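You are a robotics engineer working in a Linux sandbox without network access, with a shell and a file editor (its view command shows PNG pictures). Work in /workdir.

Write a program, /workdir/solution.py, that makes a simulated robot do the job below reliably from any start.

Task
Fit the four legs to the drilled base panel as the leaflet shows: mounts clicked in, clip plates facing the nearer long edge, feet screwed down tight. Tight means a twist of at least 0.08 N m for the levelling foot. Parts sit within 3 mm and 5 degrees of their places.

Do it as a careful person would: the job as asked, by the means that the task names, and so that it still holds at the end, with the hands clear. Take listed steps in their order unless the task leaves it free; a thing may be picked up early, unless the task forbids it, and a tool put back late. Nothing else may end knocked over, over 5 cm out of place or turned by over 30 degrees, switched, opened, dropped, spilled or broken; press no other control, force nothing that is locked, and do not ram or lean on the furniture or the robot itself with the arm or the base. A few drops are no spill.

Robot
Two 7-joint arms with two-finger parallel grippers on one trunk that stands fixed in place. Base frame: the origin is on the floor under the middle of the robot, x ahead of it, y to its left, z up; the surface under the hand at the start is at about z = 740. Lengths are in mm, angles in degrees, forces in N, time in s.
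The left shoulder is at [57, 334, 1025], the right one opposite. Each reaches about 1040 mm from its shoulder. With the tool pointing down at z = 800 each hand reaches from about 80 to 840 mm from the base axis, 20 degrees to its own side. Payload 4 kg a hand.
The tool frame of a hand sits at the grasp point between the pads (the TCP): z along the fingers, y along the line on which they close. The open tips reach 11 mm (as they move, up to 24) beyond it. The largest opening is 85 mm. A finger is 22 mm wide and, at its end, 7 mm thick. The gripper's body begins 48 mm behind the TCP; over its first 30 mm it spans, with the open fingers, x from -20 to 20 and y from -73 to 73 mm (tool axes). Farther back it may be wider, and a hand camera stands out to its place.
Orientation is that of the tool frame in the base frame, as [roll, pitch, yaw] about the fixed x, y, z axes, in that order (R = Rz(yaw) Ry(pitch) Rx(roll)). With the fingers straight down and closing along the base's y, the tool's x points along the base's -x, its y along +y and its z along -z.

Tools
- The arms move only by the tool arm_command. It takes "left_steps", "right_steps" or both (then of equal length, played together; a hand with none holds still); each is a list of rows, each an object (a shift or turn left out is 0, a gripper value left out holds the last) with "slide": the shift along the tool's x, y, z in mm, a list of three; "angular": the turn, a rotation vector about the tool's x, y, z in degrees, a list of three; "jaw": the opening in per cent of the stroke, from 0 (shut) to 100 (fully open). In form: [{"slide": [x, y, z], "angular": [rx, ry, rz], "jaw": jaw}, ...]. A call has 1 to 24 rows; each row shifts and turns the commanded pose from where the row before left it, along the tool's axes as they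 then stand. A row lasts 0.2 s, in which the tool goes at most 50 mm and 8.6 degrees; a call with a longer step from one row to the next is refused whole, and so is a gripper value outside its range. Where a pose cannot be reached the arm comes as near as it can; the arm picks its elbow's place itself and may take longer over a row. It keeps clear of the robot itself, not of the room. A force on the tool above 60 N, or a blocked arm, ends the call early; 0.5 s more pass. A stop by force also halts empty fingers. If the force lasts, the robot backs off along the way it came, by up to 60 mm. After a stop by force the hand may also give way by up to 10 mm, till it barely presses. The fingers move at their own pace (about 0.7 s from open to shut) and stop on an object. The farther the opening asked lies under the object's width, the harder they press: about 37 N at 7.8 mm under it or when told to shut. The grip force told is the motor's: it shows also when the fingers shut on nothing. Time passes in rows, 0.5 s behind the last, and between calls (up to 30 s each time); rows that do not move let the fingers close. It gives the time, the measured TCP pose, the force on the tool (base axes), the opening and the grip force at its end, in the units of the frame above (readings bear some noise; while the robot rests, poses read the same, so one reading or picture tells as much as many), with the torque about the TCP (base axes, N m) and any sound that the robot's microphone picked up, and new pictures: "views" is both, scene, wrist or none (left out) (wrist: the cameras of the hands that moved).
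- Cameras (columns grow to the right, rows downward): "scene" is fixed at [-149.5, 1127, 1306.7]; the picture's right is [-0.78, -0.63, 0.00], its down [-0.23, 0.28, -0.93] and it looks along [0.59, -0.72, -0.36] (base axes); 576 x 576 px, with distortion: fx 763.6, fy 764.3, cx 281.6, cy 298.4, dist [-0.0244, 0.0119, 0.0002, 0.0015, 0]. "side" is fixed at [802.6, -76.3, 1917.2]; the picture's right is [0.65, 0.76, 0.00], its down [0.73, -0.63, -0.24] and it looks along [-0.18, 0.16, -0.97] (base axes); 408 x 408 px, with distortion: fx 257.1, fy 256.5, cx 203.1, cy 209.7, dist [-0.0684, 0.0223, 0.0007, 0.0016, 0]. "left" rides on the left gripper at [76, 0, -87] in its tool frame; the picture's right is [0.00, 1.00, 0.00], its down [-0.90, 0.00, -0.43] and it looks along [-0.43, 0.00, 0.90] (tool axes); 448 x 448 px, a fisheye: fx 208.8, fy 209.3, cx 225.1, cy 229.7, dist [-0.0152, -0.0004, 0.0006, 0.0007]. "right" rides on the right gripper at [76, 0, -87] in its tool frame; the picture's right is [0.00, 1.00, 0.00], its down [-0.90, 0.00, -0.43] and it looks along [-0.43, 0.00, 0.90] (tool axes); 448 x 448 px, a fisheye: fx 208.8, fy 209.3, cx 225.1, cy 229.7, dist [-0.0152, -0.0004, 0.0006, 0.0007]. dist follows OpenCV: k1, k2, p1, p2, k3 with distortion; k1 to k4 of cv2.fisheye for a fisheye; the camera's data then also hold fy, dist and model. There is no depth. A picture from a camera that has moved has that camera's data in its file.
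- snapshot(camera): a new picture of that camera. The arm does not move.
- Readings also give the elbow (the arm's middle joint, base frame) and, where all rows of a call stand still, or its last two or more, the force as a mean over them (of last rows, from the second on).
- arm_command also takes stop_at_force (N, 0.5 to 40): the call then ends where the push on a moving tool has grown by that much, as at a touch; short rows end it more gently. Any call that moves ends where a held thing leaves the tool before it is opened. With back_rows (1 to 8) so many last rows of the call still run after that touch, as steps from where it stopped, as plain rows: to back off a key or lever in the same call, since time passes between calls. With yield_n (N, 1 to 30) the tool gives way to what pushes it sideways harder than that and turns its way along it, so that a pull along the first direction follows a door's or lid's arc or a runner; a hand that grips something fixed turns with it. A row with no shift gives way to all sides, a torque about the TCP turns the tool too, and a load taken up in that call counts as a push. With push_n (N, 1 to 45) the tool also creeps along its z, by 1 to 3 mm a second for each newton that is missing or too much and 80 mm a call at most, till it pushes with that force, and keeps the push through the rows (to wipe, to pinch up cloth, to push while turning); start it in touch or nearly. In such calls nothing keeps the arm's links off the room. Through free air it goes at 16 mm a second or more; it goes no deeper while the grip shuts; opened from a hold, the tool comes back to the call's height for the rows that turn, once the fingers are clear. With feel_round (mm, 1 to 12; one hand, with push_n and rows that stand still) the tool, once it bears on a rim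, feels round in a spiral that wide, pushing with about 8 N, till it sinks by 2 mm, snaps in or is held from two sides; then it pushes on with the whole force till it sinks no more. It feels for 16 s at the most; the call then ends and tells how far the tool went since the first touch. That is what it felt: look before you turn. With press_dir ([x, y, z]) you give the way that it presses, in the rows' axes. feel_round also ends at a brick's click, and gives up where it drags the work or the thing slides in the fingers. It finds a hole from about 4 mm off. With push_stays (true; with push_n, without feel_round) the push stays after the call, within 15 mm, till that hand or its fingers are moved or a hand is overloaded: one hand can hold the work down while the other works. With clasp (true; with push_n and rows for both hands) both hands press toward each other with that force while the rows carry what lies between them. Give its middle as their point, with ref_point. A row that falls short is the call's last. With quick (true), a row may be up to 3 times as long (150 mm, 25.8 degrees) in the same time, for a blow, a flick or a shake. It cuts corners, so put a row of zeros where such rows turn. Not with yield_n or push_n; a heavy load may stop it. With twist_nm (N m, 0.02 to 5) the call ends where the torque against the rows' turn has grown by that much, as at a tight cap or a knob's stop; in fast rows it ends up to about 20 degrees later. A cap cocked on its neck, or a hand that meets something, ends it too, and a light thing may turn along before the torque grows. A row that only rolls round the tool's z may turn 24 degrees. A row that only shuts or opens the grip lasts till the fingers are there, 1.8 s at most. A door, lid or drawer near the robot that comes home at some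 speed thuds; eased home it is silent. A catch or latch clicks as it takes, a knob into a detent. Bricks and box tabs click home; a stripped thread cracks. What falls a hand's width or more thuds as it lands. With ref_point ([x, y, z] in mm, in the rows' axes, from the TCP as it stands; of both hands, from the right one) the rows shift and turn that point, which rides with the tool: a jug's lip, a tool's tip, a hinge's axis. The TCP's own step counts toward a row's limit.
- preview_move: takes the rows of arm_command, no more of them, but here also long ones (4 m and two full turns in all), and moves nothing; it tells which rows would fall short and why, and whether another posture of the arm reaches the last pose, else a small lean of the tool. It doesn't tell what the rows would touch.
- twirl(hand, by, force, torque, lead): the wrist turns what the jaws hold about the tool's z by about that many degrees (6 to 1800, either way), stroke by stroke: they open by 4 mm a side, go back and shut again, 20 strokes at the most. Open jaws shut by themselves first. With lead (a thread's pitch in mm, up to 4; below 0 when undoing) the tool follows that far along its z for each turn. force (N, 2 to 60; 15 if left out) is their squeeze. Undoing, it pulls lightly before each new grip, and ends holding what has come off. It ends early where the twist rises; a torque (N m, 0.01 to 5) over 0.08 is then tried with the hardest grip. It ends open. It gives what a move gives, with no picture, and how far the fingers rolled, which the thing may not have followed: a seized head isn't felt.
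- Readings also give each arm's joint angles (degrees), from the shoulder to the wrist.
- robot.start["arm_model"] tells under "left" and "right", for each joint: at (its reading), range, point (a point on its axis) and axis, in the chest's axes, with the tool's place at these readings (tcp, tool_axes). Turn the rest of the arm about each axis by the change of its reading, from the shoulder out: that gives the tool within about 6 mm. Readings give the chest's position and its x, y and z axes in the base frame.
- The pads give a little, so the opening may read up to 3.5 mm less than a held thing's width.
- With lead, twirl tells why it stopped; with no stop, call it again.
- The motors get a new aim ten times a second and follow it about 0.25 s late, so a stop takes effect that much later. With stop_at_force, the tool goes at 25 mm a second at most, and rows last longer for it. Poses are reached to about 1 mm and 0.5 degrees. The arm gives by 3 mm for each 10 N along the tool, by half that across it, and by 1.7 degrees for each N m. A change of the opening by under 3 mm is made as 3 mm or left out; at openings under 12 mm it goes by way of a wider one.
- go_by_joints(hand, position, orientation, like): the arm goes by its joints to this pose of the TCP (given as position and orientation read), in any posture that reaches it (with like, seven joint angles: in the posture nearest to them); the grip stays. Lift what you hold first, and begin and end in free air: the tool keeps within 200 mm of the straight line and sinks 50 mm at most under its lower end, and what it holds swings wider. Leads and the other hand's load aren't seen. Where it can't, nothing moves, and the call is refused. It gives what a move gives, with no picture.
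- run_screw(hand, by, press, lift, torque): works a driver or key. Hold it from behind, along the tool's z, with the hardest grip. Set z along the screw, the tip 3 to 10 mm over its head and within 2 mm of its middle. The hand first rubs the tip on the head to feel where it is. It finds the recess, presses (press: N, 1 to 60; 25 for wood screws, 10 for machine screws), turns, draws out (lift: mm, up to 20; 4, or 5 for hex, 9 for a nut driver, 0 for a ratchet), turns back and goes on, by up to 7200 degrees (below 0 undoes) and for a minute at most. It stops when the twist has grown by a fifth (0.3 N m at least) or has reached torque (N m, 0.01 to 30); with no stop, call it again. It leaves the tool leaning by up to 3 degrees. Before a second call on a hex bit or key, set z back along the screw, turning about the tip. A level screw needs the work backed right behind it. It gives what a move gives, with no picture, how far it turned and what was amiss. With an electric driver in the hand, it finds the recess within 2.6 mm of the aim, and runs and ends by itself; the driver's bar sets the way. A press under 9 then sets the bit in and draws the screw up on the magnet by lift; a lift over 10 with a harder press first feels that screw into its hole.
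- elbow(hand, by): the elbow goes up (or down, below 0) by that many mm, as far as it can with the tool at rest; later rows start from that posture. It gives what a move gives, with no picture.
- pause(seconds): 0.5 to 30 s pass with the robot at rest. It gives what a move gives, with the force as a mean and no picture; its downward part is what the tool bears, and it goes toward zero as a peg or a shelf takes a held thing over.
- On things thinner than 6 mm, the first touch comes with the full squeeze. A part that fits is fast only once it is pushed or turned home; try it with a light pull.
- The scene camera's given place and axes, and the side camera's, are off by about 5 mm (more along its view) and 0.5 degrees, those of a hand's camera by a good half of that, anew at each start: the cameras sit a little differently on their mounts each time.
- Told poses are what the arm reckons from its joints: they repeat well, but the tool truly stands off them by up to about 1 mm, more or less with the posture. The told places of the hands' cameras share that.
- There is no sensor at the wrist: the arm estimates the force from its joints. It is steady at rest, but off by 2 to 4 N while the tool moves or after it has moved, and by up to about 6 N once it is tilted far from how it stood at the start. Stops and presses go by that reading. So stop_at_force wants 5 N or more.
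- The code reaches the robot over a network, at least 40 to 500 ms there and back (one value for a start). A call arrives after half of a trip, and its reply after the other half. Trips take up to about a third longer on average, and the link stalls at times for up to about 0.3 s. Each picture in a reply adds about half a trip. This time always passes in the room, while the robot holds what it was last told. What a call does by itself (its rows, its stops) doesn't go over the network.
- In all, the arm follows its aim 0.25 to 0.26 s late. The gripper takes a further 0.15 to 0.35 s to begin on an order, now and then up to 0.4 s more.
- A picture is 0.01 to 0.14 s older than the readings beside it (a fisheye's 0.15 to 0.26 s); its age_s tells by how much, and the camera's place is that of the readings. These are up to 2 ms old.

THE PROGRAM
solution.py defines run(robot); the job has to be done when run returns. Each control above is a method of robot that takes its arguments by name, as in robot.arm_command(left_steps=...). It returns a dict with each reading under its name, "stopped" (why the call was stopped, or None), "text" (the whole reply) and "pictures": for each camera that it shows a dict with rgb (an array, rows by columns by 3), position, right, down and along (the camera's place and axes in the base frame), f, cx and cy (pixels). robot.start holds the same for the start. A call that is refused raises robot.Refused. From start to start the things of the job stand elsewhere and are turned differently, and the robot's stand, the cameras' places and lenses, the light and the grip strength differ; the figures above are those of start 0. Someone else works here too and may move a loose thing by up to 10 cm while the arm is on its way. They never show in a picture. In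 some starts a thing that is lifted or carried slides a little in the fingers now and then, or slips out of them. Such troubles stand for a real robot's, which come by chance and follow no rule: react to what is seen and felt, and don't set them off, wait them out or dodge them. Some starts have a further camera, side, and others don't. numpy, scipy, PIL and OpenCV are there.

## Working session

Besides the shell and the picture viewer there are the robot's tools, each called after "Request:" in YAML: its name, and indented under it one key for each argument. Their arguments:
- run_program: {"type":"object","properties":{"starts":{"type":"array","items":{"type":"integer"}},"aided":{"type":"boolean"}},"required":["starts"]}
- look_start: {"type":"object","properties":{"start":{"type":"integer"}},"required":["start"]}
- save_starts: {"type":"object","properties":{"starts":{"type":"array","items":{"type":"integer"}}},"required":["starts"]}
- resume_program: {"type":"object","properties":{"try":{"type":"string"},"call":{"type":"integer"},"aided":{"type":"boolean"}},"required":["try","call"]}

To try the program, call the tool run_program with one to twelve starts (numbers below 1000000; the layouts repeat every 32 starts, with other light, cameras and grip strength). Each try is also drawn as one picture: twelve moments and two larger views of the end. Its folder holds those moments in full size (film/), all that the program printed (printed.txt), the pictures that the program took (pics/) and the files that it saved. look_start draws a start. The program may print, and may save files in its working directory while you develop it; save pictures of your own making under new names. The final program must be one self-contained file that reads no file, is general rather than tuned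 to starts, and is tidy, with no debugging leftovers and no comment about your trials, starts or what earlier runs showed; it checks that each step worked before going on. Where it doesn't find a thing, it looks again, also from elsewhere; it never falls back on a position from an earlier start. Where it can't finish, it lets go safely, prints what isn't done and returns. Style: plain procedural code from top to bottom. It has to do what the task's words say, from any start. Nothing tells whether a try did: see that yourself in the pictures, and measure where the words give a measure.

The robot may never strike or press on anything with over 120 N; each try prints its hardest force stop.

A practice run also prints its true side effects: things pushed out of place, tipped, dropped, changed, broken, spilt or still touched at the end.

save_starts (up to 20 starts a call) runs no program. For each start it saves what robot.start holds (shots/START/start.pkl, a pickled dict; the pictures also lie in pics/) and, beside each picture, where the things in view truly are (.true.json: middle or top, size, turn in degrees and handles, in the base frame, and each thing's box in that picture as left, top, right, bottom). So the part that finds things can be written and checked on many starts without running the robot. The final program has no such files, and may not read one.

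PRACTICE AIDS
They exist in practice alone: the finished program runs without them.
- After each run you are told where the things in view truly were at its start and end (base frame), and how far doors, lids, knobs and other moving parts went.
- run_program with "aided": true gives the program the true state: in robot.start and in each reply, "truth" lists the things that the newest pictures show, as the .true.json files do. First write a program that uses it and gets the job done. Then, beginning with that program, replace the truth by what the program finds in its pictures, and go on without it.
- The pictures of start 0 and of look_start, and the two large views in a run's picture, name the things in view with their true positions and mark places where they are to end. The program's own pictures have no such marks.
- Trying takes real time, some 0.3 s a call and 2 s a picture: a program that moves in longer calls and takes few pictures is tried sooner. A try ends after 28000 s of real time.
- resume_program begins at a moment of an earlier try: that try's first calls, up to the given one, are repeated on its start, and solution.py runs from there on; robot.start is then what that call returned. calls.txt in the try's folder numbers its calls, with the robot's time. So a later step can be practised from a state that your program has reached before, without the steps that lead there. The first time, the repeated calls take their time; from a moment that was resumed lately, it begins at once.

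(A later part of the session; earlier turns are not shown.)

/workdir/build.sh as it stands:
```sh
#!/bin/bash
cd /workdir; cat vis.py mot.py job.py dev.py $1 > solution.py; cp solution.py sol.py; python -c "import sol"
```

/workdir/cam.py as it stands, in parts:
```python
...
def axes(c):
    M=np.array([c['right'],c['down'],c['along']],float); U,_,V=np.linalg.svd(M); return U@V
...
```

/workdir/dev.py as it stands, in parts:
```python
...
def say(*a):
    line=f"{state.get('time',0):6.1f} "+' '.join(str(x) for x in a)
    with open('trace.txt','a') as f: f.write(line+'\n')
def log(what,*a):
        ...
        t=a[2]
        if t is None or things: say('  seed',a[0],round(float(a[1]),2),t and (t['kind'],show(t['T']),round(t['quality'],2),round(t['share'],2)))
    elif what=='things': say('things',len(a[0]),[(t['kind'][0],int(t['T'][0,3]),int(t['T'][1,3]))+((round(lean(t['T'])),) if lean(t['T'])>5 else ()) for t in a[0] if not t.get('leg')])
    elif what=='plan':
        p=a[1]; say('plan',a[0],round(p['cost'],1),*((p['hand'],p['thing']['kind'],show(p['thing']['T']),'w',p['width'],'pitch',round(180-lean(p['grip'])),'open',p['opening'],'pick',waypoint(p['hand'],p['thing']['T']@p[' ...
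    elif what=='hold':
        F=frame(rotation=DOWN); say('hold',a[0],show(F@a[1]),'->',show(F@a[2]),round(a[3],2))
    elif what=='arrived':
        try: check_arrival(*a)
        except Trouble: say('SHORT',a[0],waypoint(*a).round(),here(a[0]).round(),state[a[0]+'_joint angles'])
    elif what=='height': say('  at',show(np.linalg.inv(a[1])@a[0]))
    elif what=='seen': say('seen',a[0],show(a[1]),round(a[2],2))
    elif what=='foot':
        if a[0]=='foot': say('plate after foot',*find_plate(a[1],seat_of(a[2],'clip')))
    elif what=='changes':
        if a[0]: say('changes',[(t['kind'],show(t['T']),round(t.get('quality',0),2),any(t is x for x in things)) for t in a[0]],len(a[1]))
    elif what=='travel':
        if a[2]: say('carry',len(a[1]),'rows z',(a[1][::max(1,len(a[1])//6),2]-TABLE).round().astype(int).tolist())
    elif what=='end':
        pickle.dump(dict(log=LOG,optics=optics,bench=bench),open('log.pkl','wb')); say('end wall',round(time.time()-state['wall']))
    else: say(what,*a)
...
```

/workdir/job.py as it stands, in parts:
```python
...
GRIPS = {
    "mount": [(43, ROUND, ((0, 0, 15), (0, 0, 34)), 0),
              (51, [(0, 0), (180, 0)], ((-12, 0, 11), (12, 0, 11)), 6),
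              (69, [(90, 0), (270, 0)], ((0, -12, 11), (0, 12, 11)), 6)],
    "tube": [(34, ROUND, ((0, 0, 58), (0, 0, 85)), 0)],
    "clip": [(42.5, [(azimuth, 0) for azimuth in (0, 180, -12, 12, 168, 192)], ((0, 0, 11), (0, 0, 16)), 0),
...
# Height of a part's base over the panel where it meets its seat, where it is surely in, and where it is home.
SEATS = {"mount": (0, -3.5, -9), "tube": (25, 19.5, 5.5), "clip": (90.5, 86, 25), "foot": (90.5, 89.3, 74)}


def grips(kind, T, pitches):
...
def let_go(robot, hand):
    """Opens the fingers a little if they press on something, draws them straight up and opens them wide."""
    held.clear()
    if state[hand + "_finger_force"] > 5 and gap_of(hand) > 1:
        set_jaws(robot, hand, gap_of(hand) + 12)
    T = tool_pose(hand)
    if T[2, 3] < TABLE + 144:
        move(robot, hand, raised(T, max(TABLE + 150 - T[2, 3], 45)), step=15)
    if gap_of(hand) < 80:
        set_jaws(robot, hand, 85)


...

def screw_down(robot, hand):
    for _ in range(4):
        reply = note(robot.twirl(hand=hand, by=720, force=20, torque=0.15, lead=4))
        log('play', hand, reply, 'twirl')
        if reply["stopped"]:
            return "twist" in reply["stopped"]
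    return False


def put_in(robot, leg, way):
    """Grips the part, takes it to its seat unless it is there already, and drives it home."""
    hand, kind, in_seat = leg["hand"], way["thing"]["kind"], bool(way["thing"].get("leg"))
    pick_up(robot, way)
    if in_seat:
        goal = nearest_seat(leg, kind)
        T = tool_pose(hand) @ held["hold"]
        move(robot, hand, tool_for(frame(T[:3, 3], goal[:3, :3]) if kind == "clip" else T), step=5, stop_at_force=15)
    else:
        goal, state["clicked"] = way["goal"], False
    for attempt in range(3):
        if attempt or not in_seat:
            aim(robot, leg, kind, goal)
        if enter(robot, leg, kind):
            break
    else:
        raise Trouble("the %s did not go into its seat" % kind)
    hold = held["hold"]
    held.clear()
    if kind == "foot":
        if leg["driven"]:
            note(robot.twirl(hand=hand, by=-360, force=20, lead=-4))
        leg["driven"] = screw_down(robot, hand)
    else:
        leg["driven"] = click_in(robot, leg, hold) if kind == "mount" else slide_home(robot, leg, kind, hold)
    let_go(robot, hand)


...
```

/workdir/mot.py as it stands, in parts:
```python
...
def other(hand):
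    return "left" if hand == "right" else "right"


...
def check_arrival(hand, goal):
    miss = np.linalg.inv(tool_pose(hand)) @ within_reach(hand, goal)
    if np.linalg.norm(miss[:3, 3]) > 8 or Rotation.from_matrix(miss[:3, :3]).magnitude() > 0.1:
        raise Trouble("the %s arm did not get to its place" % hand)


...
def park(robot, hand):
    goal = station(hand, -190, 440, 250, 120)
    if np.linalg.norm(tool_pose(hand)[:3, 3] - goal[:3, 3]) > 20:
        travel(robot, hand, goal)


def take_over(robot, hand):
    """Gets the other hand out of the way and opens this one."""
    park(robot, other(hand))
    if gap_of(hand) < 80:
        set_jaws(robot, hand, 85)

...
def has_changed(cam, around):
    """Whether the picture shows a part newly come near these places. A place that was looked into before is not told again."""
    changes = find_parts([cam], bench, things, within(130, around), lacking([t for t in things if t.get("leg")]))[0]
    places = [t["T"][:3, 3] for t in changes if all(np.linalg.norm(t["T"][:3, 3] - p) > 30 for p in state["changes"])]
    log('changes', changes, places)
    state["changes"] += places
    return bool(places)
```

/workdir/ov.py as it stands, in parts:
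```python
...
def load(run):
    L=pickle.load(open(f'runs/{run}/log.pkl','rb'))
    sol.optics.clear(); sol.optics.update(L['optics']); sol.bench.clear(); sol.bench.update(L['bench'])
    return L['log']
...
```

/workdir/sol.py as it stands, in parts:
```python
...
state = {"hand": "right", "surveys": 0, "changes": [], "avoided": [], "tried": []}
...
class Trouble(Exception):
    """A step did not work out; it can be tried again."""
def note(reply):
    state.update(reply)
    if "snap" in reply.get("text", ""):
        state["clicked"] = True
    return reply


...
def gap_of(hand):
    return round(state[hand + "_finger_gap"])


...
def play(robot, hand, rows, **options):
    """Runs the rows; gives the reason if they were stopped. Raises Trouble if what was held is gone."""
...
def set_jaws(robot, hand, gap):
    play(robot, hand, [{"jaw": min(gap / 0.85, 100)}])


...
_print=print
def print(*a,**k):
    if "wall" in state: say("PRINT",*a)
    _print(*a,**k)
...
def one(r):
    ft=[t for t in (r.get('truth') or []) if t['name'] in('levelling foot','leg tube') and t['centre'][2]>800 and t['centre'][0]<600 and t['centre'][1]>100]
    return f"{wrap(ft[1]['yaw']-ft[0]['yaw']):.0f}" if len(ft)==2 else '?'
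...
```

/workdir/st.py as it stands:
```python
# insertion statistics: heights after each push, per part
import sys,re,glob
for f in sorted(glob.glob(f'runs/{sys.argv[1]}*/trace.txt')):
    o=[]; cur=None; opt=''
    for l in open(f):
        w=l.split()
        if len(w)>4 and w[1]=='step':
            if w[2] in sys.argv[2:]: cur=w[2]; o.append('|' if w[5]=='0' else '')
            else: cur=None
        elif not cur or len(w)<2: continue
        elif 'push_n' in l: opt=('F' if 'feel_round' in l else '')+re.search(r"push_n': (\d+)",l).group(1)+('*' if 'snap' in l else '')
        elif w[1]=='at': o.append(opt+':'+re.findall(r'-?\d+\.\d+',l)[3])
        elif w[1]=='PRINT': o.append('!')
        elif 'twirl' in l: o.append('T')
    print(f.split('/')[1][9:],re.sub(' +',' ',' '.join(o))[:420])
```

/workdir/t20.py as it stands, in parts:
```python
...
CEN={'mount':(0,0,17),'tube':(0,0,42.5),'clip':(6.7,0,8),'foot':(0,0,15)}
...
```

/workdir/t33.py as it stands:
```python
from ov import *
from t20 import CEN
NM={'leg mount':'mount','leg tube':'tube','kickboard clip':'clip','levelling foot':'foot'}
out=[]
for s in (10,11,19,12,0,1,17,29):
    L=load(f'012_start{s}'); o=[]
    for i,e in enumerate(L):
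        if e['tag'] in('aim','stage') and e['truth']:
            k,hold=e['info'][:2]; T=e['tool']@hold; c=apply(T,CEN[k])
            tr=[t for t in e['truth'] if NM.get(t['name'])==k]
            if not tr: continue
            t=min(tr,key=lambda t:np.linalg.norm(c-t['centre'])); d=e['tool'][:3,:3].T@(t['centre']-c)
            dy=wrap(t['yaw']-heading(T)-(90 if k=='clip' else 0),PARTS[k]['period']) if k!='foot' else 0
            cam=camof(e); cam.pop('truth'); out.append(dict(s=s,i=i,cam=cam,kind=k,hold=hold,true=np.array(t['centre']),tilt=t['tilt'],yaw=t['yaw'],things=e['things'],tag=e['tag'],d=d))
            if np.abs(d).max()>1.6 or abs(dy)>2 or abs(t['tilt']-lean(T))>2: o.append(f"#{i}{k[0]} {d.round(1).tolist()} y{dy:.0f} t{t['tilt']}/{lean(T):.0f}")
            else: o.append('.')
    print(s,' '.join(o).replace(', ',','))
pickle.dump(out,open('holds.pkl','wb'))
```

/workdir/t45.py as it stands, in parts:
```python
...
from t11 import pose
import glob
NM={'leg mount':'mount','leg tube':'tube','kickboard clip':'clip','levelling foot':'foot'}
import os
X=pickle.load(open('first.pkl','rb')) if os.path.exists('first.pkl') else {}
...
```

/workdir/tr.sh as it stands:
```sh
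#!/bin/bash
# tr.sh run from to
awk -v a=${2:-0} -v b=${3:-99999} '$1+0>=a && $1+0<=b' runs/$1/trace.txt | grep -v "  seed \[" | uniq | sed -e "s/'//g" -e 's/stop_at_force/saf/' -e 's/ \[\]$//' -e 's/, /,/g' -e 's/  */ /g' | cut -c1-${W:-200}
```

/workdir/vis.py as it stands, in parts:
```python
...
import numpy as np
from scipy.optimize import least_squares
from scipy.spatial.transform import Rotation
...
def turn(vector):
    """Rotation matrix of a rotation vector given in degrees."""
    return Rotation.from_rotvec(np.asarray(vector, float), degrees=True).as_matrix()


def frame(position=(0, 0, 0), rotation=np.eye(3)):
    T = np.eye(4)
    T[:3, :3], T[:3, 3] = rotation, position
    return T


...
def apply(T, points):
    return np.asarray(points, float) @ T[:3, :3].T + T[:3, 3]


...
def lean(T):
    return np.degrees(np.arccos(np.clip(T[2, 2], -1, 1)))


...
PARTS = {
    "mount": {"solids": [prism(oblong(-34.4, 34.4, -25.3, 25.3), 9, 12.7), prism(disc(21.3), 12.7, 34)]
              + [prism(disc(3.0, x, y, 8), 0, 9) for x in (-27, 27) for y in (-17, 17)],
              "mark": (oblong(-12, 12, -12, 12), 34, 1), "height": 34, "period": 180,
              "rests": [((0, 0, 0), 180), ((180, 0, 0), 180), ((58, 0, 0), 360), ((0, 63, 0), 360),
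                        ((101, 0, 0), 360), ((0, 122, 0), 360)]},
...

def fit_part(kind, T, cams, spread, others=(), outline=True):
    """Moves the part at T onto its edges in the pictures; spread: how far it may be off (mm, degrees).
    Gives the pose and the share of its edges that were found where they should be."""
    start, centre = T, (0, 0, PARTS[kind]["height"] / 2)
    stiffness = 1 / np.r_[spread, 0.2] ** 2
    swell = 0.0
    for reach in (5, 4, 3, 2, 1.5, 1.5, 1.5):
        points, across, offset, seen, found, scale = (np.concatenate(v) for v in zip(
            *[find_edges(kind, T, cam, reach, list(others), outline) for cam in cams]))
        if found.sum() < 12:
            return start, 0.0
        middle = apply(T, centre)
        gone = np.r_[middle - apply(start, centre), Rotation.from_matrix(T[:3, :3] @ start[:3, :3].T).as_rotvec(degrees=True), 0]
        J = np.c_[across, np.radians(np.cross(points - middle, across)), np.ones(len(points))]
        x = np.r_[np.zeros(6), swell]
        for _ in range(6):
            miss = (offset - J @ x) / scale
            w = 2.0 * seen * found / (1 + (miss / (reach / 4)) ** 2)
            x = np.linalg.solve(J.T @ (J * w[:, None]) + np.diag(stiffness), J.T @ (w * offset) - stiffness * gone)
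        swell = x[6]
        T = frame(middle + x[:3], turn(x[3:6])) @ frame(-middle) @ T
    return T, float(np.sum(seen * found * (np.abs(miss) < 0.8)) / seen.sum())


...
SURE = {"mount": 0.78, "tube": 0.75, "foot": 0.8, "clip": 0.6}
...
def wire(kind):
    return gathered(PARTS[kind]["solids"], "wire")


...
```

```bash
cd /workdir && python - <<'E'
def rep(s,a,b):
    assert s.count(a)==1,(s.count(a),a)
    return s.replace(a,b)
j=open('job.py').read()
a=j.index('def screw_down'); b=j.index('def put_in')
j=j[:a]+'''def tighten(robot, hand):
    """Turns the foot on in small steps; tells whether the wrist has felt several times the twist that counts as tight."""
    set_jaws(robot, hand, GRIPS["foot"][0][0] - 2.5)
    slack = state[hand + "_ft_torque"][2]
    for _ in range(24):
        play(robot, hand, [{"angular": [0, 0, 1]}] * 2 + [{}] * 2)
        log('twist', hand, slack)
        if state[hand + "_ft_torque"][2] - slack > 4 * TIGHT:
            return True
    return False


def screw_down(robot, hand):
    """Runs the foot down with a light squeeze, which slips before it can strain the leg, and tightens it."""
    for _ in range(5):
        reply = note(robot.twirl(hand=hand, by=720, force=7, torque=TIGHT, lead=4))
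        log('play', hand, reply, 'twirl')
        if reply["stopped"] and "twist" not in reply["stopped"] and "too hard" not in reply["stopped"]:
            raise Trouble("the foot could not be turned (%s)" % reply["stopped"])
        if reply["stopped"] and tighten(robot, hand):
            return True
    return False


'''+j[b:]
j=rep(j,'''"foot": (90.5, 89.3, 74)}
''','''"foot": (90.5, 89.3, 74)}
TIGHT = 0.08  # N m
''')
j=rep(j,'twirl(hand=hand, by=-360, force=20, lead=-4)','twirl(hand=hand, by=-360, force=10, lead=-4)')
j=rep(j,'''    if state[hand + "_finger_force"] > 5 and gap_of(hand) > 1:
        set_jaws(robot, hand, gap_of(hand) + 12)
''','''    if gap_of(hand) > 1:
        set_jaws(robot, hand, gap_of(hand) + 12 * (state[hand + "_finger_force"] > 5))
''')
open('job.py','w').write(j)
d=open('dev.py').read()
d=rep(d,'''    elif what=='height':''','''    elif what=='twist': say('  twist',round(state[a[0]+'_ft_torque'][2]-a[1],2),state[a[0]+'_orientation'],state[a[0]+'_wrist_force'])
    elif what=='height':''')
open('dev.py','w').write(d)
E
./build.sh; python st.py 014 mount; python st.py 014 tube; python st.py 014 clip foot; grep -h -e SHORT -e changes runs/014*/trace.txt | cut -c1-200; grep -h " plate " runs/014_start{0,10,11,12,29}/trace.txt | awk '{printf "%s%.1f/%.2f ", ($3=="after"?"F":""), $(NF-1), $NF}'
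```

```text
0 | 8:-7.7 20:-7.9 32*:-9.0 | 8:-7.7 20:-7.8 32*:-8.7 | 8:-1.1 8:-7.5 20:-7.6 32:-7.8 45*:-11.2 | 8:-7.8 20:-8.1 32*:-9.1 
10 | 8:-7.7 20:-7.9 32:-8.0 45*:-10.7 | 8:-7.8 20:-7.9 32*:-8.9 | 8:-7.5 20:-7.7 32*:-8.7 | 8:-7.6 20:-7.7 32:-7.9 45*:-9.0 
11 | 8:-1.0 8:-7.7 20:-7.8 32:-7.9 45*:-9.5 | 8:-7.9 20*:-9.1 | 8:-1.3 8:-8.0 20:-8.1 32:-8.2 45*:-10.6 | 8:-7.8 20:-7.9 32*:-8.9 
12 | 8:-1.3 8:-1.3 F12:-7.9 20:-8.3 32*:-9.5 | 8:-7.2 20*:-8.5 | ! 8:-7.5 20:-7.6 32:-7.8 45*:-9.9 | 8:-7.3 20:-7.4 32*:-8.5 
17 | 8:-7.3 20:-7.4 32:-7.6 45*:-9.9 | 8:-7.9 20:-8.0 32*:-8.9 | 8:-7.7 20:-7.8 32:-8.0 45*:-9.6 | 8:-7.8 20:-8.0 32*:-9.0 
29 | 8:-8.1 20:-8.3 32*:-9.3 | 8:-7.8 20:-7.9 32:-8.1 45*:-10.6 | 8:-7.9 20:-8.0 32*:-8.8 | 8:-8.0 20*:-9.1 
0 | 8:15.4 8:5.5 | 8:13.3 8:6.5 | 8:12.4 8:5.4 | 8:13.9 8:5.1 
10 | 8:5.7 8:5.6 | 8:4.9 8:4.9 | 8:22.3 8:22.2 8:5.7 8:5.7 | 8:15.7 8:9.1 10:5.1 
11 | 8:6.1 8:6.1 | 8:6.7 8:6.7 | 8:6.6 8:5.2 | 8:5.3 8:5.3 
12 | 8:12.3 8:5.2 | 8:7.6 8:5.3 | 8:15.2 8:5.5 | 8:6.8 8:5.3 
17 | 8:5.9 8:5.9 | 8:5.6 8:5.6 | 8:5.4 8:5.4 | 8:21.6 8:21.6 8:5.6 8:5.6 
29 | 8:5.3 8:5.3 | 8:5.3 8:5.3 | 8:5.8 8:5.8 | 8:5.8 8:5.8 
0 | 8:79.4 8:39.8 10:24.9 | 8:89.6 8:73.6 8:36.0 10:25.5 | 8:76.0 8:32.6 10:24.3 | 8:81.0 8:42.7 10:25.6 | 8:88.6 T T | 8:88.3 T T | 8:94.6 8:94.6 F12:92.8 ! ! 8:88.6 T T | 8:88.5 T T !
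10 | 8:75.4 8:25.2 | 8:69.1 8:25.3 | 8:67.8 8:26.0 | 8:74.4 8:25.4 | 8:88.4 T T | 8:88.2 T T | 8:88.5 T T | 8:88.5 T T !
11 | 8:70.0 8:24.6 | 8:66.4 8:25.1 | 8:66.0 8:25.3 | ! 8:77.9 8:25.1 | 8:88.6 T T | 8:88.7 T T | 8:88.2 T T | 8:88.3 T T !
12 | 8:78.1 8:27.8 10:24.3 | 8:72.1 8:30.8 10:23.4 | ! 8:66.4 8:25.2 | 8:65.9 8:25.4 | 8:88.6 T T | 8:88.4 T T | 8:89.0 T T | ! 8:88.4 T T !
17 | 8:69.5 8:25.0 | 8:66.1 8:24.8 | 8:65.7 8:25.6 | 8:63.9 8:25.1 | 8:88.4 T T ! ! ! ! ! ! ! ! ! ! ! !
29 | 8:71.0 8:25.3 | 8:68.0 8:25.6 | 8:65.7 8:25.2 | 8:67.5 8:25.1 | 8:88.2 T T | 8:88.2 T T | 8:88.4 T T | 8:88.2 T T !
1003.0 changes [('foot', '[591.3, 4.2, 782.5] y-159.5 t[-20.0, 53.7]', 0.52, False)] 1
1180.6 changes [('foot', '[592.7, -0.8, 782.9] y174.5 t[5.5, 57.0]', 0.49, False)] 1
 940.7 SHORT left [665.  91. 900.  28.   0.   0.   0.] [656. 109. 901.  92.  -0.  -0.  -0.] [175.4, -70.0, 98.0, 54.2, 69.1, 95.0, 38.7]
 943.9 SHORT left [665.  91. 900. 148.   0.   0.   0.] [663. 108. 900. 128.  -1.  -1.  -0.] [175.5, -70.7, 96.7, 53.3, 70.6, 95.1, 3.4]
 945.4 SHORT left [665.  91. 900. 268.   0.   0.   0.] [663. 108. 900. 140.  -1.  -1.  -0.] [175.4, -71.0, 96.1, 53.2, 71.0, 95.4, -8.3]
-0.5/0.85 -1.0/0.88 1.0/0.70 0.5/0.72 F2.0/0.63 F-0.5/0.61 F3.5/0.78 F3.5/0.82 F3.0/0.76 F-1.5/0.78 -2.0/0.67 -0.5/0.69 -0.5/0.96 0.0/0.87 F-0.5/0.72 F4.0/0.59 F-3.0/0.66 F0.0/0.63 0.5/0.84 -0.5/0.76 0.0/0.71 20.0/0.15 0.0/0.70 F0.0/0.70 F0.0/0.54 F-2.5/0.75 F0.5/0.80 -2.0/0.80 0.0/0.77 -40.0/0.10 -0.5/0.86 1.0/0.76 F-0.5/0.80 F-2.5/0.80 F1.0/0.73 F-0.5/0.71 F0.0/0.77 1.0/0.77 0.0/1.01 0.0/0.94 1.0/0.86 F2.5/0.79 F-1.5/0.66 F-0.5/0.91 F0.5/0.67 
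```

```bash
cd /workdir && f(){ W=210 ./tr.sh $@ | grep -v -e " at \[" -e "push_n" -e "carry"  -e " aim" -e "check" -e twirl; }; t=$(grep "slid in" runs/014_start0/trace.txt | awk '{print int($1)}'); f 014_start0 $((t-22)) $((t+140)); echo; t=$(grep "did not close" runs/014_start11/trace.txt | awk '{print int($1)}'); f 014_start11 $((t-15)) $((t+130)); grep -h " hold " runs/014*/trace.txt | awk '$NF<0.8' | sed 's/, /,/g'
```

```text
 953.2 hold foot [1.1,0.1,-29.5] y-164.7 t[0.2,-0.0] -> [-3.3,0.3,-30.9] y-164.4 t[20.3,-0.6] 0.71
 953.2 PRINT near right leg,foot: the foot slid in the fingers
 953.2 step foot near right 1
 957.3 #65 stage
 957.3 hold foot [-3.3,0.3,-30.9] y-164.4 t[20.3,-0.6] -> [-2.8,0.4,-31.0] y-164.3 t[20.1,-0.6] 0.87
 960.2 r {saf: 6} [574.3,7.3,790.9] [-179.7,-0.4,118.8] F [-2.3,-0.4,2.6] gap 52.8 q4 64.6 q7 67.2 [stopped in row 10 (right hand): the force on the tool changed by as much as was asked; the commanded pose now 
 967.9 seen foot [-0.5,-1.9,-10.6] y0.2 t[-0.1,-0.2] 0.13
 967.9 plate after foot 3.5 0.7803246
 997.0 things 16 [(f,672,-357),(f,573,9)]
 997.0 plan direct 8.6 right foot [573.0,9.4,756.1] y-1.8 t[-0.0,-0.0] w 53.5 pitch 0 open 73.5 pick [ 573. 9. 787. -122. 0. -0. 0.] goal [ 517. -130. 861. -30. 0. 0. 0.] lean 0
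1003.0 #73 pick foot [573.0,9.4,756.1] y-1.8 t[-0.0,-0.0] -> [573.0,9.3,756.1] y-2.8 t[-0.0,-0.0] 0.99
1003.0 changes [(foot,[591.3,4.2,782.5] y-159.5 t[-20.0,53.7],0.52,False)] 1
1003.0 PRINT near right leg,foot: things are not where they were
1003.0 step foot near right 2
1007.9 seen foot [-0.9,-0.8,-10.6] y0.2 t[-0.1,0.1] 0.16
1007.9 plate after foot 3.5 0.82276326
1036.9 things 16 [(f,671,-356),(f,573,9)]
1036.9 plan direct 8.7 right foot [671.4,-357.0,740.2] y0.3 t[-0.0,-0.0] w 53.5 pitch 0 open 73.5 pick [ 671. -357. 771. -165. 0. -0. 0.] goal [ 517. -130. 861. -90. 0. 0. 0.] lean 0
1044.7 #81 pick foot [671.4,-357.0,740.2] y0.3 t[-0.0,-0.0] -> [671.6,-357.1,740.2] y-0.6 t[-0.0,-0.0] 0.99
1051.9 r {saf: 12} [672.1,-357.4,770.0] [179.9,-0.5,14.5] F [-1.1,-1.4,2.6] gap 73.3 q4 67.7 q7 8.6
1058.2 hold foot [0.5,-0.0,-30.3] y164.9 t[-0.5,0.1] -> [0.8,0.1,-30.2] y164.9 t[-0.5,0.1] 1.0
1058.2 seat foot [ 2.03 -1.54 5.49] 1.0
1061.2 r {saf: 8} [518.5,-131.1,879.8] [179.8,-0.4,89.7] F [-1.1,-0.2,1.6] gap 53.7 q4 89.2 q7 45.3

 607.2 plate 0.0 0.71142256
 607.2 step clip near left 0
 607.2 plan direct inf
 607.2 plan staging 17.9 left clip [475.9,282.9,739.9] y-174.1 t[-0.0,0.0] w 7.7 pitch 0 open 27.7 pick [474. 300. 766. 186. -0. -0. -0.] goal [582. 61. 782. 156. -0. 0. 0.] lean 0
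 612.1 #51 pick clip [475.9,282.9,739.9] y-174.1 t[-0.0,0.0] -> [476.6,283.3,739.8] y-173.9 t[-0.0,0.0] 0.76
 620.9 l {saf: 12} [475.1,302.0,766.8] [-179.7,0.0,6.2] F [1.5,-0.3,0.3] gap 27.3 q4 112.2 q7 -12.1
 622.5 PRINT near left leg,clip: the fingers did not close on the clip
 622.5 step clip near left 1
 634.5 plate 20.0 0.14620672
 667.7 things 16 [(f,658,-364),(f,860,-293),(f,558,396),(f,882,307),(c,479,372)]
 667.7 plan direct 14.3 left clip [479.2,373.0,740.0] y-177.0 t[-0.0,0.0] w 42.5 pitch 0 open 62.5 pick [479. 373. 768. 15. -0. -0. -0.] goal [517. 180. 808. 12. 0. 0. 0.] lean 0
 673.0 #59 pick clip [479.2,373.0,740.0] y-177.0 t[-0.0,0.0] -> [479.6,373.5,740.0] y-175.9 t[-0.0,0.0] 0.85
 681.5 l {saf: 12} [480.0,373.6,768.2] [179.8,0.2,-163.9] F [2.1,-0.3,0.4] gap 62.4 q4 110.2 q7 132.9
 688.2 hold clip [-0.6,-0.1,-28.6] y168.0 t[0.2,0.2] -> [-0.5,0.1,-28.9] y167.7 t[0.1,0.2] 0.76
 688.2 seat clip [0.38 0.19 5.48] 1.0
 692.3 l {saf: 8} [518.9,179.3,877.6] [179.8,-0.1,-167.7] F [0.4,-1.5,1.1] gap 41.1 q4 92.3 q7 124.0
 706.2 step clip near left 2
 708.2 plate 0.0 0.7047687
 708.2 step foot near left 0
 708.2 plan direct 8.4 left foot [558.9,396.1,740.1] y-2.3 t[-0.0,0.0] w 53.5 pitch 0 open 73.5 pick [559. 396. 771. 178. -0. -0. -0.] goal [517. 180. 860. 60. 0. 0. 0.] lean 0
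 716.2 #62 pick foot [558.9,396.1,740.1] y-2.3 t[-0.0,0.0] -> [560.0,396.7,740.1] y-2.9 t[-0.0,0.0] 0.99
 724.4 l {saf: 12} [560.2,397.0,770.1] [180.0,0.0,-2.9] F [1.7,-0.9,0.6] gap 74.1 q4 94.0 q7 11.3
 732.4 hold foot [0.3,0.0,-30.5] y-180.0 t[-0.1,-0.0] -> [0.7,0.3,-30.8] y-179.9 t[-0.1,0.0] 1.0
 732.4 seat foot [-0.2 -0.11 5.48] 0.9375142493770736
 736.5 l {saf: 8} [517.1,179.5,879.2] [179.9,-0.2,-120.0] F [0.6,-0.6,0.5] gap 54.0 q4 92.7 q7 82.1
 428.3 hold clip [-0.0,0.0,-27.3] y-179.7 t[-0.2,-0.1] -> [-0.1,0.1,-27.6] y180.0 t[-0.2,-0.1] 0.75
 468.9 hold clip [-0.2,0.0,-27.2] y179.9 t[0.1,-0.2] -> [-0.0,0.2,-27.0] y180.0 t[0.0,-0.2] 0.71
 513.9 hold clip [0.9,0.0,-28.0] y-180.0 t[-0.5,-0.0] -> [1.2,-0.1,-27.7] y-177.9 t[-0.6,0.0] 0.7
 561.3 hold clip [0.5,0.1,-28.7] y179.9 t[-0.3,-0.3] -> [1.1,0.2,-28.4] y179.4 t[-0.4,-0.3] 0.73
 926.2 hold foot [-0.2,0.0,-30.5] y-164.7 t[0.0,-0.0] -> [1.1,0.1,-29.5] y-164.7 t[0.2,-0.0] 0.76
 953.2 hold foot [1.1,0.1,-29.5] y-164.7 t[0.2,-0.0] -> [-3.3,0.3,-30.9] y-164.4 t[20.3,-0.6] 0.71
 296.9 hold tube [-0.1,-0.0,-75.7] y-150.0 t[0.0,0.0] -> [0.1,0.3,-75.1] y-150.0 t[-0.0,0.0] 0.72
 335.3 hold tube [-0.0,0.0,-76.1] y-104.9 t[0.1,-0.0] -> [0.5,0.1,-76.6] y-105.3 t[0.1,-0.0] 0.79
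 456.1 hold clip [0.3,-0.0,-28.2] y-179.9 t[-0.3,0.2] -> [0.3,-0.0,-28.5] y180.0 t[-0.3,0.2] 0.71
 495.3 hold clip [0.3,0.1,-27.6] y168.0 t[0.1,-0.4] -> [0.3,0.2,-27.5] y168.0 t[0.0,-0.5] 0.52
 544.3 hold clip [0.2,-0.0,-27.8] y179.8 t[0.1,0.1] -> [0.2,0.2,-26.8] y179.8 t[0.1,0.1] 0.73
 591.8 hold clip [-0.7,0.0,-28.9] y-167.8 t[0.1,-0.1] -> [-0.5,0.3,-27.9] y-168.0 t[-0.0,-0.1] 0.72
 535.1 hold clip [-0.1,-0.0,-28.5] y168.3 t[0.1,0.2] -> [0.1,0.2,-28.4] y168.3 t[0.1,0.2] 0.73
 587.4 hold clip [0.0,-0.0,-28.0] y-168.2 t[-0.0,0.0] -> [0.2,0.3,-28.6] y-168.4 t[-0.0,0.1] 0.76
 688.2 hold clip [-0.6,-0.1,-28.6] y168.0 t[0.2,0.2] -> [-0.5,0.1,-28.9] y167.7 t[0.1,0.2] 0.76
 349.6 hold tube [0.3,0.2,-76.2] y-150.1 t[-0.0,-0.2] -> [0.5,0.4,-76.4] y-150.3 t[-0.0,-0.2] 0.62
 495.8 hold clip [1.0,-0.0,-27.1] y-179.6 t[0.1,0.0] -> [0.8,0.5,-28.3] y-179.4 t[0.1,0.0] 0.73
 537.7 hold clip [0.6,-0.0,-27.8] y-179.9 t[0.1,0.1] -> [1.2,0.5,-29.7] y179.7 t[-0.0,0.1] 0.62
 643.4 hold clip [0.4,-0.0,-27.3] y180.0 t[-0.1,0.2] -> [0.4,-0.3,-27.7] y-179.3 t[-0.1,0.2] 0.72
 678.7 hold clip [0.3,-0.1,-27.6] y0.0 t[-0.1,0.3] -> [0.3,-0.1,-27.2] y-0.2 t[-0.1,0.3] 0.7
 472.8 hold clip [-1.3,0.0,-28.8] y179.8 t[0.3,-0.1] -> [-1.4,0.1,-29.1] y179.3 t[0.3,-0.1] 0.79
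 509.8 hold clip [-0.2,0.0,-28.0] y-180.0 t[-0.0,-0.2] -> [-0.2,0.1,-28.4] y179.9 t[-0.1,-0.2] 0.75
 551.9 hold clip [0.7,0.0,-26.7] y-180.0 t[-0.1,-0.1] -> [1.3,0.2,-25.7] y179.6 t[-0.1,-0.1] 0.74
 597.5 hold clip [-0.9,0.1,-28.4] y179.8 t[-0.0,-0.6] -> [-0.8,0.3,-28.3] y179.6 t[-0.1,-0.6] 0.79
 291.2 hold tube [-0.1,-0.2,-75.5] y119.8 t[0.1,0.1] -> [0.3,-0.1,-75.4] y119.7 t[0.1,0.2] 0.6
 325.7 hold tube [-0.7,-0.2,-76.5] y-105.5 t[0.1,0.1] -> [-0.4,0.1,-75.9] y-106.0 t[0.1,0.1] 0.68
 364.5 hold tube [-0.1,0.2,-76.3] y149.9 t[-0.1,-0.1] -> [-0.0,0.2,-75.7] y150.0 t[-0.0,-0.1] 0.58
 439.3 hold clip [-0.1,0.0,-28.4] y180.0 t[0.1,-0.1] -> [0.1,0.1,-28.7] y-179.7 t[0.1,-0.1] 0.61
 477.7 hold clip [1.0,-0.0,-28.0] y-168.0 t[-0.1,0.0] -> [1.1,0.2,-27.8] y-168.4 t[-0.1,0.0] 0.71
 518.2 hold clip [0.6,-0.0,-27.2] y-180.0 t[-0.0,0.1] -> [0.8,-0.0,-27.3] y-179.8 t[-0.0,0.1] 0.68
 559.8 hold clip [-0.6,-0.0,-28.1] y-179.9 t[0.0,0.0] -> [-0.3,0.2,-27.7] y180.0 t[-0.0,0.0] 0.7
```

```bash
cd /workdir && python - <<'E'
import pickle
L=pickle.load(open('runs/014_start17/log.pkl','rb'))['log']
for i,e in enumerate(L):
    if 760<e['time']<1010: print(i,e['time'],e['tag'],e['hand'][0],e['tool'][:3,3].round().tolist(),[int(x) for x in e['info']] if e['tag']=='station' else '',end=' | ')
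print()
L=pickle.load(open('runs/014_start0/log.pkl','rb'))['log']
for i,e in enumerate(L):
    if 910<e['time']<960 and e['truth']: print(i,e['time'],e['tag'],e['tool'][:3,3].round(1),[(t['centre'],t['tilt']) for t in e['truth'] if t['name']=='levelling foot' and abs(t['centre'][0]-e['tool'][0,3])<20 and abs(t['centre'][1]-e['tool'][1,3])<20])
E
W=200 ./tr.sh 014_start0 915 954
```

```text
58 766.7 check l [515.0, 231.0, 917.0]  | 59 775.1 station l [703.0, 545.0, 951.0] [97, 470, 210, 180, 30] | 60 777.7 station l [713.0, 375.0, 951.0] [107, 300, 210, 180, 30] | 61 784.7 station l [572.0, 157.0, 940.0] [-32, 80, 200, 60] | 62 789.3 station l [533.0, 225.0, 940.0] [-72, 150, 200, 170] | 63 794.8 station l [533.0, 346.0, 985.0] [-72, 270, 245, 10] | 64 797.2 station l [552.0, 555.0, 985.0] [-52, 480, 245, 10] | 65 830.6 check l [516.0, 230.0, 915.0]  | 66 838.9 station l [727.0, 496.0, 951.0] [122, 420, 210, 180, 30] | 67 841.7 station l [737.0, 325.0, 951.0] [132, 250, 210, 180, 30] | 68 848.6 station l [598.0, 106.0, 939.0] [-7, 30, 200, 60] | 69 853.3 station l [558.0, 175.0, 940.0] [-47, 100, 200, 170] | 70 858.8 station l [558.0, 295.0, 985.0] [-47, 220, 245, 10] | 71 861.2 station l [579.0, 506.0, 986.0] [-27, 430, 245, 10] | 72 894.8 station l [622.0, 143.0, 900.0] [15, 68, 160, 50, 0] | 73 899.4 station l [621.0, 143.0, 900.0] [15, 68, 160, 170, 0] | 74 903.9 station l [621.0, 143.0, 900.0] [15, 68, 160, 290, 0] | 75 940.7 station l [656.0, 109.0, 901.0] [59, 16, 160, 50, 0] | 76 943.9 station l [663.0, 108.0, 900.0] [59, 16, 160, 170, 0] | 77 945.4 station l [663.0, 108.0, 900.0] [59, 16, 160, 290, 0] | 78 979.5 station l [497.0, 179.0, 900.0] [-108, 103, 160, 50, 0] | 79 984.4 station l [498.0, 179.0, 900.0] [-108, 103, 160, 170, 0] | 80 989.1 station l [498.0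, 179.0, 900.0] [-108, 103, 160, 290, 0] | 81 1003.4 station r [743.0, -399.0, 949.0] [138, 473, 210, 180, 30] | 82 1006.5 station r [753.0, -228.0, 950.0] [148, 303, 210, 180, 30] | 
62 910.4 pick [ 555.6 -448.   884.7] [([556.0, -448.0, 755.0], 0)]
63 926.2 aim [ 551.8 -191.1  890.8] [([554.0, -195.0, 872.0], 0)]
64 953.2 aim [ 548.9 -190.1  885.7] [([550.0, -192.0, 868.0], 20)]
65 957.3 stage [575.2   6.4 803.5] [([576.0, 4.0, 786.0], 17)]
 917.7 r {saf: 12} [555.2,-447.9,770.6] [-180.0,0.0,-10.3] F [-2.3,0.7,2.3] gap 73.9 q4 92.9 q7 0.2
 919.5 carry 19 rows z [41,41,41,41,41,57,62]
 926.2 #63 aim
 926.2 hold foot [-0.2,0.0,-30.5] y-164.7 t[0.0,-0.0] -> [1.1,0.1,-29.5] y-164.7 t[0.2,-0.0] 0.76
 926.2 seat foot [-0.61 0.02 5.49] 0.843786736335199
 929.5 r {saf: 8} [516.0,-129.4,880.3] [179.8,0.1,119.4] F [-1.3,-1.2,3.9] gap 52.8 q4 89.3 q7 71.6
 931.6 r {push_n: 8} [516.4,-129.4,880.1] [179.8,0.2,119.4] F [-1.6,-1.4,7.6] gap 52.8 q4 89.3 q7 71.5
 931.6 at [0.4,-0.5,94.6] y134.8 t[-0.2,-0.1]
 933.8 r {push_n: 8} [516.5,-129.4,880.1] [179.8,0.2,119.4] F [-1.5,-1.4,7.6] gap 52.8 q4 89.3 q7 71.5
 933.8 at [0.5,-0.5,94.6] y134.8 t[-0.2,-0.1]
 950.6 r {push_n: 12,feel_round: 3} [515.7,-125.5,878.3] [-179.2,-0.2,120.1] F [-0.5,-1.4,9.5] gap 52.8 q4 87.9 q7 72.5 [the right tool went since the first touch: [-0.8,4.2,-1.9]]
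 950.6 at [-0.8,3.3,92.8] y135.5 t[0.9,0.1]
 950.6 carry 5 rows z [146,146,146,146,146]
 953.2 #64 aim
 953.2 hold foot [1.1,0.1,-29.5] y-164.7 t[0.2,-0.0] -> [-3.3,0.3,-30.9] y-164.4 t[20.3,-0.6] 0.71
 953.2 PRINT near right leg,foot: the foot slid in the fingers
 953.2 step foot near right 1
 953.2 carry 11 rows z [126,150,150,150,150,126,102,78,64,64,64]
```

```bash
cd /workdir && python - <<'E'
import pickle,glob,numpy as np
A={'left':[],'right':[]}
for f in sorted(glob.glob('shots/*/start.pkl')):
    s=pickle.load(open(f,'rb'))
    for h in A: A[h].append(s[h+'_joint angles']+s[h+'_position'])
for h in A:
    a=np.array(A[h]); print(h,len(a),'\n',a.min(0).round(),'\n',a.max(0).round())
E
cat > x_park.py <<'E'

def _run(robot):
    note(robot.start); log('start',robot)
    _print(state['left_joint angles'],state['right_joint angles'],state['left_elbow'])
E
./build.sh x_park.py
```

```text
left 32 
 [-41. -46. -83.  76.   6.  71. 127. 412.  99. 979.] 
 [ 140.   45.   83.   91.   46.   97.  164.  540.  352. 1081.]
right 32 
 [ -38.   16.  -80.   70.  -37.   71. -141.  418. -360.  981.] 
 [  40.   38.   75.   92.   38.   90.  148.  535.  -93. 1083.]
```

Request:
resume_program:
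  try: "014_start17"
  call: 292

```text
start 17: the program ran to its end; ended at 704 s after 0 calls; force stops 0; side effects: none; picture: runs/020_start17/film.png
truly, at the start (base frame, mm): leg tube middle [686.0, 321.0, 782.0], turned -65.0 degrees; kickboard clip middle [475.0, 520.0, 748.0], turned -118.0 degrees; leg tube middle [557.0, -218.0, 782.0], turned -180.0 degrees; kickboard clip middle [497.0, -356.0, 748.0], turned -180.0 degrees; leg tube middle [747.0, 463.0, 782.0], turned 29.0 degrees; kickboard clip middle [649.0, 500.0, 748.0], turned -14.0 degrees; leg tube middle [847.0, -136.0, 782.0], turned 160.0 degrees; kickboard clip middle [578.0, -284.0, 748.0], turned 89.0 degrees; leg mount middle [460.0, 346.0, 757.0], turned -68.0 degrees; levelling foot middle [672.0, 420.0, 755.0], turned 96.0 degrees; leg mount middle [459.0, -224.0, 757.0], turned 109.0 degrees; levelling foot middle [765.0, -403.0, 755.0], turned -76.0 degrees; leg mount middle [578.0, 386.0, 757.0], turned -96.0 degrees; levelling foot middle [821.0, 548.0, 755.0], turned -46.0 degrees; leg mount middle [575.0, -379.0, 757.0], turned -175.0 degrees; levelling foot middle [786.0, -237.0, 755.0], turned -161.0 degrees
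truly, at the end (base frame, mm): leg tube middle [516.0, 230.0, 804.0], turned 178.0 degrees; kickboard clip middle [510.0, 230.0, 789.0], turned -90.0 degrees; leg tube middle [517.0, -80.0, 804.0], turned -91.0 degrees; kickboard clip middle [511.0, -80.0, 789.0], turned -90.0 degrees; leg tube middle [692.0, 230.0, 804.0], turned -91.0 degrees; kickboard clip middle [699.0, 230.0, 789.0], turned 90.0 degrees; leg tube middle [693.0, -79.0, 804.0], turned -180.0 degrees; kickboard clip middle [700.0, -79.0, 789.0], turned 90.0 degrees; leg mount middle [692.0, 230.0, 764.0], turned 90.0 degrees; levelling foot middle [516.0, 230.0, 851.0], turned -35.0 degrees; leg mount middle [693.0, -80.0, 764.0], turned 90.0 degrees; levelling foot middle [765.0, -403.0, 755.0], turned -76.0 degrees; leg mount middle [516.0, 230.0, 764.0], turned -90.0 degrees; levelling foot middle [821.0, 548.0, 755.0], turned -46.0 degrees; leg mount middle [517.0, -80.0, 764.0], turned -90.0 degrees; levelling foot middle [786.0, -237.0, 755.0], turned -161.0 degrees
[148.8, -61.5, 96.3, 99.5, 63.4, 79.9, 55.0] [-21.5, 11.2, -19.0, 105.2, 4.3, 64.2, 55.4] [380.1, 510.1, 1231.0]
```

```bash
cd /workdir && python - <<'E'
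import pickle,glob,numpy as np
for f in sorted(glob.glob('shots/*/start.pkl')):
    s=pickle.load(open(f,'rb'))
    if s['left_joint angles'][1]<0 or f.endswith('/17/start.pkl') or abs(s['left_joint angles'][2])>70: print(f,s['left_joint angles'],s['left_elbow'],s['left_position'])
E
for s in 0 10 11 12 29 17; do grep -h "twirl" runs/014_start$s/trace.txt | head -1 | grep -o "q7 [-0-9.]*"; done
```

```text
shots/17/start.pkl [140.4, -45.6, 83.0, 87.0, 45.6, 97.1, 126.8] [295.0, 510.1, 1324.0] [478.5, 258.3, 1057.6]
shots/23/start.pkl [-40.3, 40.7, -72.5, 82.5, 38.7, 84.5, 148.6] [259.0, 512.0, 1348.0] [523.7, 344.7, 1012.0]
shots/4/start.pkl [-36.0, 45.1, -75.1, 80.8, 43.3, 86.1, 143.1] [291.9, 510.8, 1326.0] [539.7, 318.3, 1000.2]
shots/5/start.pkl [-33.9, 27.8, -82.9, 88.8, 27.6, 87.8, 130.6] [212.0, 445.0, 1400.1] [412.2, 203.4, 1081.1]
q7 80.1
q7 78.5
q7 82.3
q7 80.2
q7 83.0
q7 55.0
```

```bash
cd /workdir && python - <<'E'
def rep(s,a,b):
    assert s.count(a)==1,(s.count(a),a)
    return s.replace(a,b)
v=open('vis.py').read()
v=rep(v,'''def fit_part(kind, T, cams, spread, others=(), outline=True):
    """Moves the part at T onto its edges in the pictures; spread: how far it may be off (mm, degrees).
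    Gives''','''def fit_part(kind, T, cams, spread, others=(), outline=True, axes=np.eye(3)):
    """Moves the part at T onto its edges in the pictures; spread: how far it may be off (mm, degrees) along the axes.
    Gives''')
v=rep(v,'''    stiffness = 1 / np.r_[spread, 0.2] ** 2
''','''    basis = block_diag(axes, axes, 1) / np.r_[spread, 0.2]
    stiffness = basis @ basis.T
''')
v=rep(v,'''+ np.diag(stiffness), J.T @ (w * offset) - stiffness * gone)''','''+ stiffness, J.T @ (w * offset) - stiffness @ gone)''')
v=rep(v,'from scipy.optimize','from scipy.linalg import block_diag\nfrom scipy.optimize')
open('vis.py','w').write(v)
m=open('mot.py').read()
m=rep(m,'''def take_over(robot, hand):
    """Gets the other hand out of the way and opens this one."""
    park(robot, other(hand))
''','''def unwind(robot, hand):
    """Brings an arm whose first joint is turned far round into the posture that has room to both sides."""
    park(robot, hand)
    try:
        note(robot.go_by_joints(hand=hand, position=state[hand + "_position"], orientation=state[hand + "_orientation"],
                                like=[0, 25, 0, 95, 0, 65, state[hand + "_joint angles"][6]]))
    except robot.Refused as refusal:
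        print(refusal)
    log('unwound', state[hand + "_joint angles"], state[hand + "_position"], state["stopped"])


def take_over(robot, hand):
    """Gets the other hand out of the way and makes this one ready."""
    park(robot, other(hand))
    if abs(state[hand + "_joint angles"][0]) > 120:
        unwind(robot, hand)
''')
m=rep(m,'''    places = [t["T"][:3, 3] for t in changes if all(''','''    changes = [t for t in changes if t["quality"] > SURE[t["kind"]] - 0.1]
    places = [t["T"][:3, 3] for t in changes if all(''')
open('mot.py','w').write(m)
d=open('dev.py').read()
d=rep(d,'''        try: check_arrival(*a)''','''        state.setdefault('Q',[]).append(state[a[0]+'_joint angles'])
        try: check_arrival(*a)''')
d=rep(d,'''say('end wall',round(time.time()-state['wall']))''','''say('end wall',round(time.time()-state['wall']),'joints',np.min(state.get('Q',[[0]]),0).round(),np.max(state.get('Q',[[0]]),0).round())''')
open('dev.py','w').write(d)
t=open('t33.py').read()
t=rep(t,'''for s in (10,11,19,12,0,1,17,29):
    L=load(f'012_start{s}'); o=[]''','''import glob
for s in sorted(x[5:] for r in sys.argv[1:] for x in glob.glob(f'runs/{r}_*')):
    L=load(s); o=[]''')
t=rep(t,"if e['tag'] in('aim','stage') and e['truth']:","if e['tag'] in('aim','stage') and e['truth'] and (s!='012_start29' or i<74):")
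t=rep(t,"np.abs(d).max()>1.6 or abs(dy)>2","np.abs(d).max()>2.2 or abs(dy)>5")
open('t33.py','w').write(t)
E
./build.sh; python t33.py 012 014 | sed 's/ \.//g'
cat > t53.py <<'E'
from ov import *
from t20 import CEN
from multiprocessing import Pool
H=[h for h in pickle.load(open('holds.pkl','rb'))]
GC={'mount':(0,0,24),'tube':(0,0,72),'clip':(0,0,13),'foot':(0,0,23)}
def all_fits(a):
    h,(dx,dz,rot)=a
    kind,cam=h['kind'],h['cam']; tool=cam['tool']; ax=tool[:3,:3]; T=tool@h['hold']
    c=apply(T,GC[kind]); T=frame(-ax@(dx,0,dz))@frame(c,turn(-rot*ax[:,1]))@frame(-c)@T; c=apply(T,GC[kind])
    others=[(PARTS[t['kind']]['solids'],t['T']) for t in h['things'] if np.linalg.norm(t['T'][:2,3]-T[:2,3])<220]
    out=[]
    for g,starts,spread in (
        (0,[(0,0,0)],(0.5,0.5,1.5,0.2,0.2,1)),
        (1,[(0,z,0) for z in(4,8,12,16)],(0.5,0.5,3,0.2,0.2,1)),
        (2,[(-6,0,0),(-3,3,0),(3,3,0),(6,6,0),(0,10,0)],(3,0.5,3,0.2,0.2,1)),
        (3,[(0,2,r) for r in(-22,-10,10,22)],(2,0.5,2,0.2,6,1))):
        for x,z,r in starts:
            F,q=fit_part(kind,frame(c+ax@(x,0,z),turn(r*ax[:,1]))@frame(-c)@T,[cam],spread,others,axes=ax)
            e=ax.T@(apply(F,CEN[kind])-h['true'])
            out.append(np.r_[g,q,e,abs(lean(F)-h['tilt']),np.abs(apply(F,wire(kind))-apply(T,wire(kind))).max()])
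    return np.array(out)
if __name__=='__main__':
    rng=np.random.default_rng(0)
    good=[h for h in H if np.abs(h['d']).max()<2.2 and h['tilt']<2]
    C=[(h,(0,0,0)) for h in H]+[(h,[(0,rng.uniform(3,13),0),(rng.uniform(-6,6),rng.uniform(0,8),0),(0,0,rng.choice([-1,1])*rng.uniform(6,25))][i%3]) for i,h in enumerate(good)]
    with Pool(2) as p: R=p.map(all_fits,C,4)
    pickle.dump([(h['kind'],h['s'],h['i'],h['d'],h['tilt'],p,r) for (h,p),r in zip(C,R)],open('hf.pkl','wb'))
E
time OMP_NUM_THREADS=1 python t53.py
```

```text
012_start0 #25m [0.4,-0.2,6.9] y1 t0/0
012_start1
012_start10
012_start11
012_start12
012_start17 #25m [-0.7,0.4,3.9] y0 t0/0 #40t [-0.4,0.1,-0.1] y-21 t0/0
012_start19
012_start29
014_start0 #49c [-0.2,-0.8,-0.7] y3 t3/0 #63f [-4.6,0.1,3.3] y0 t0/0 #64f [-1.1,0.1,3.2] y0 t20/1 #65f [-0.4,-0.5,0.6] y0 t17/21
014_start10
014_start11
014_start12
014_start17 #40t [-0.5,0.4,0.7] y-24 t0/0 #42t [-1.8,0.3,3.6] y-3 t1/0
014_start29
real	1m10.765s
user	2m16.858s
sys	0m0.817s
```

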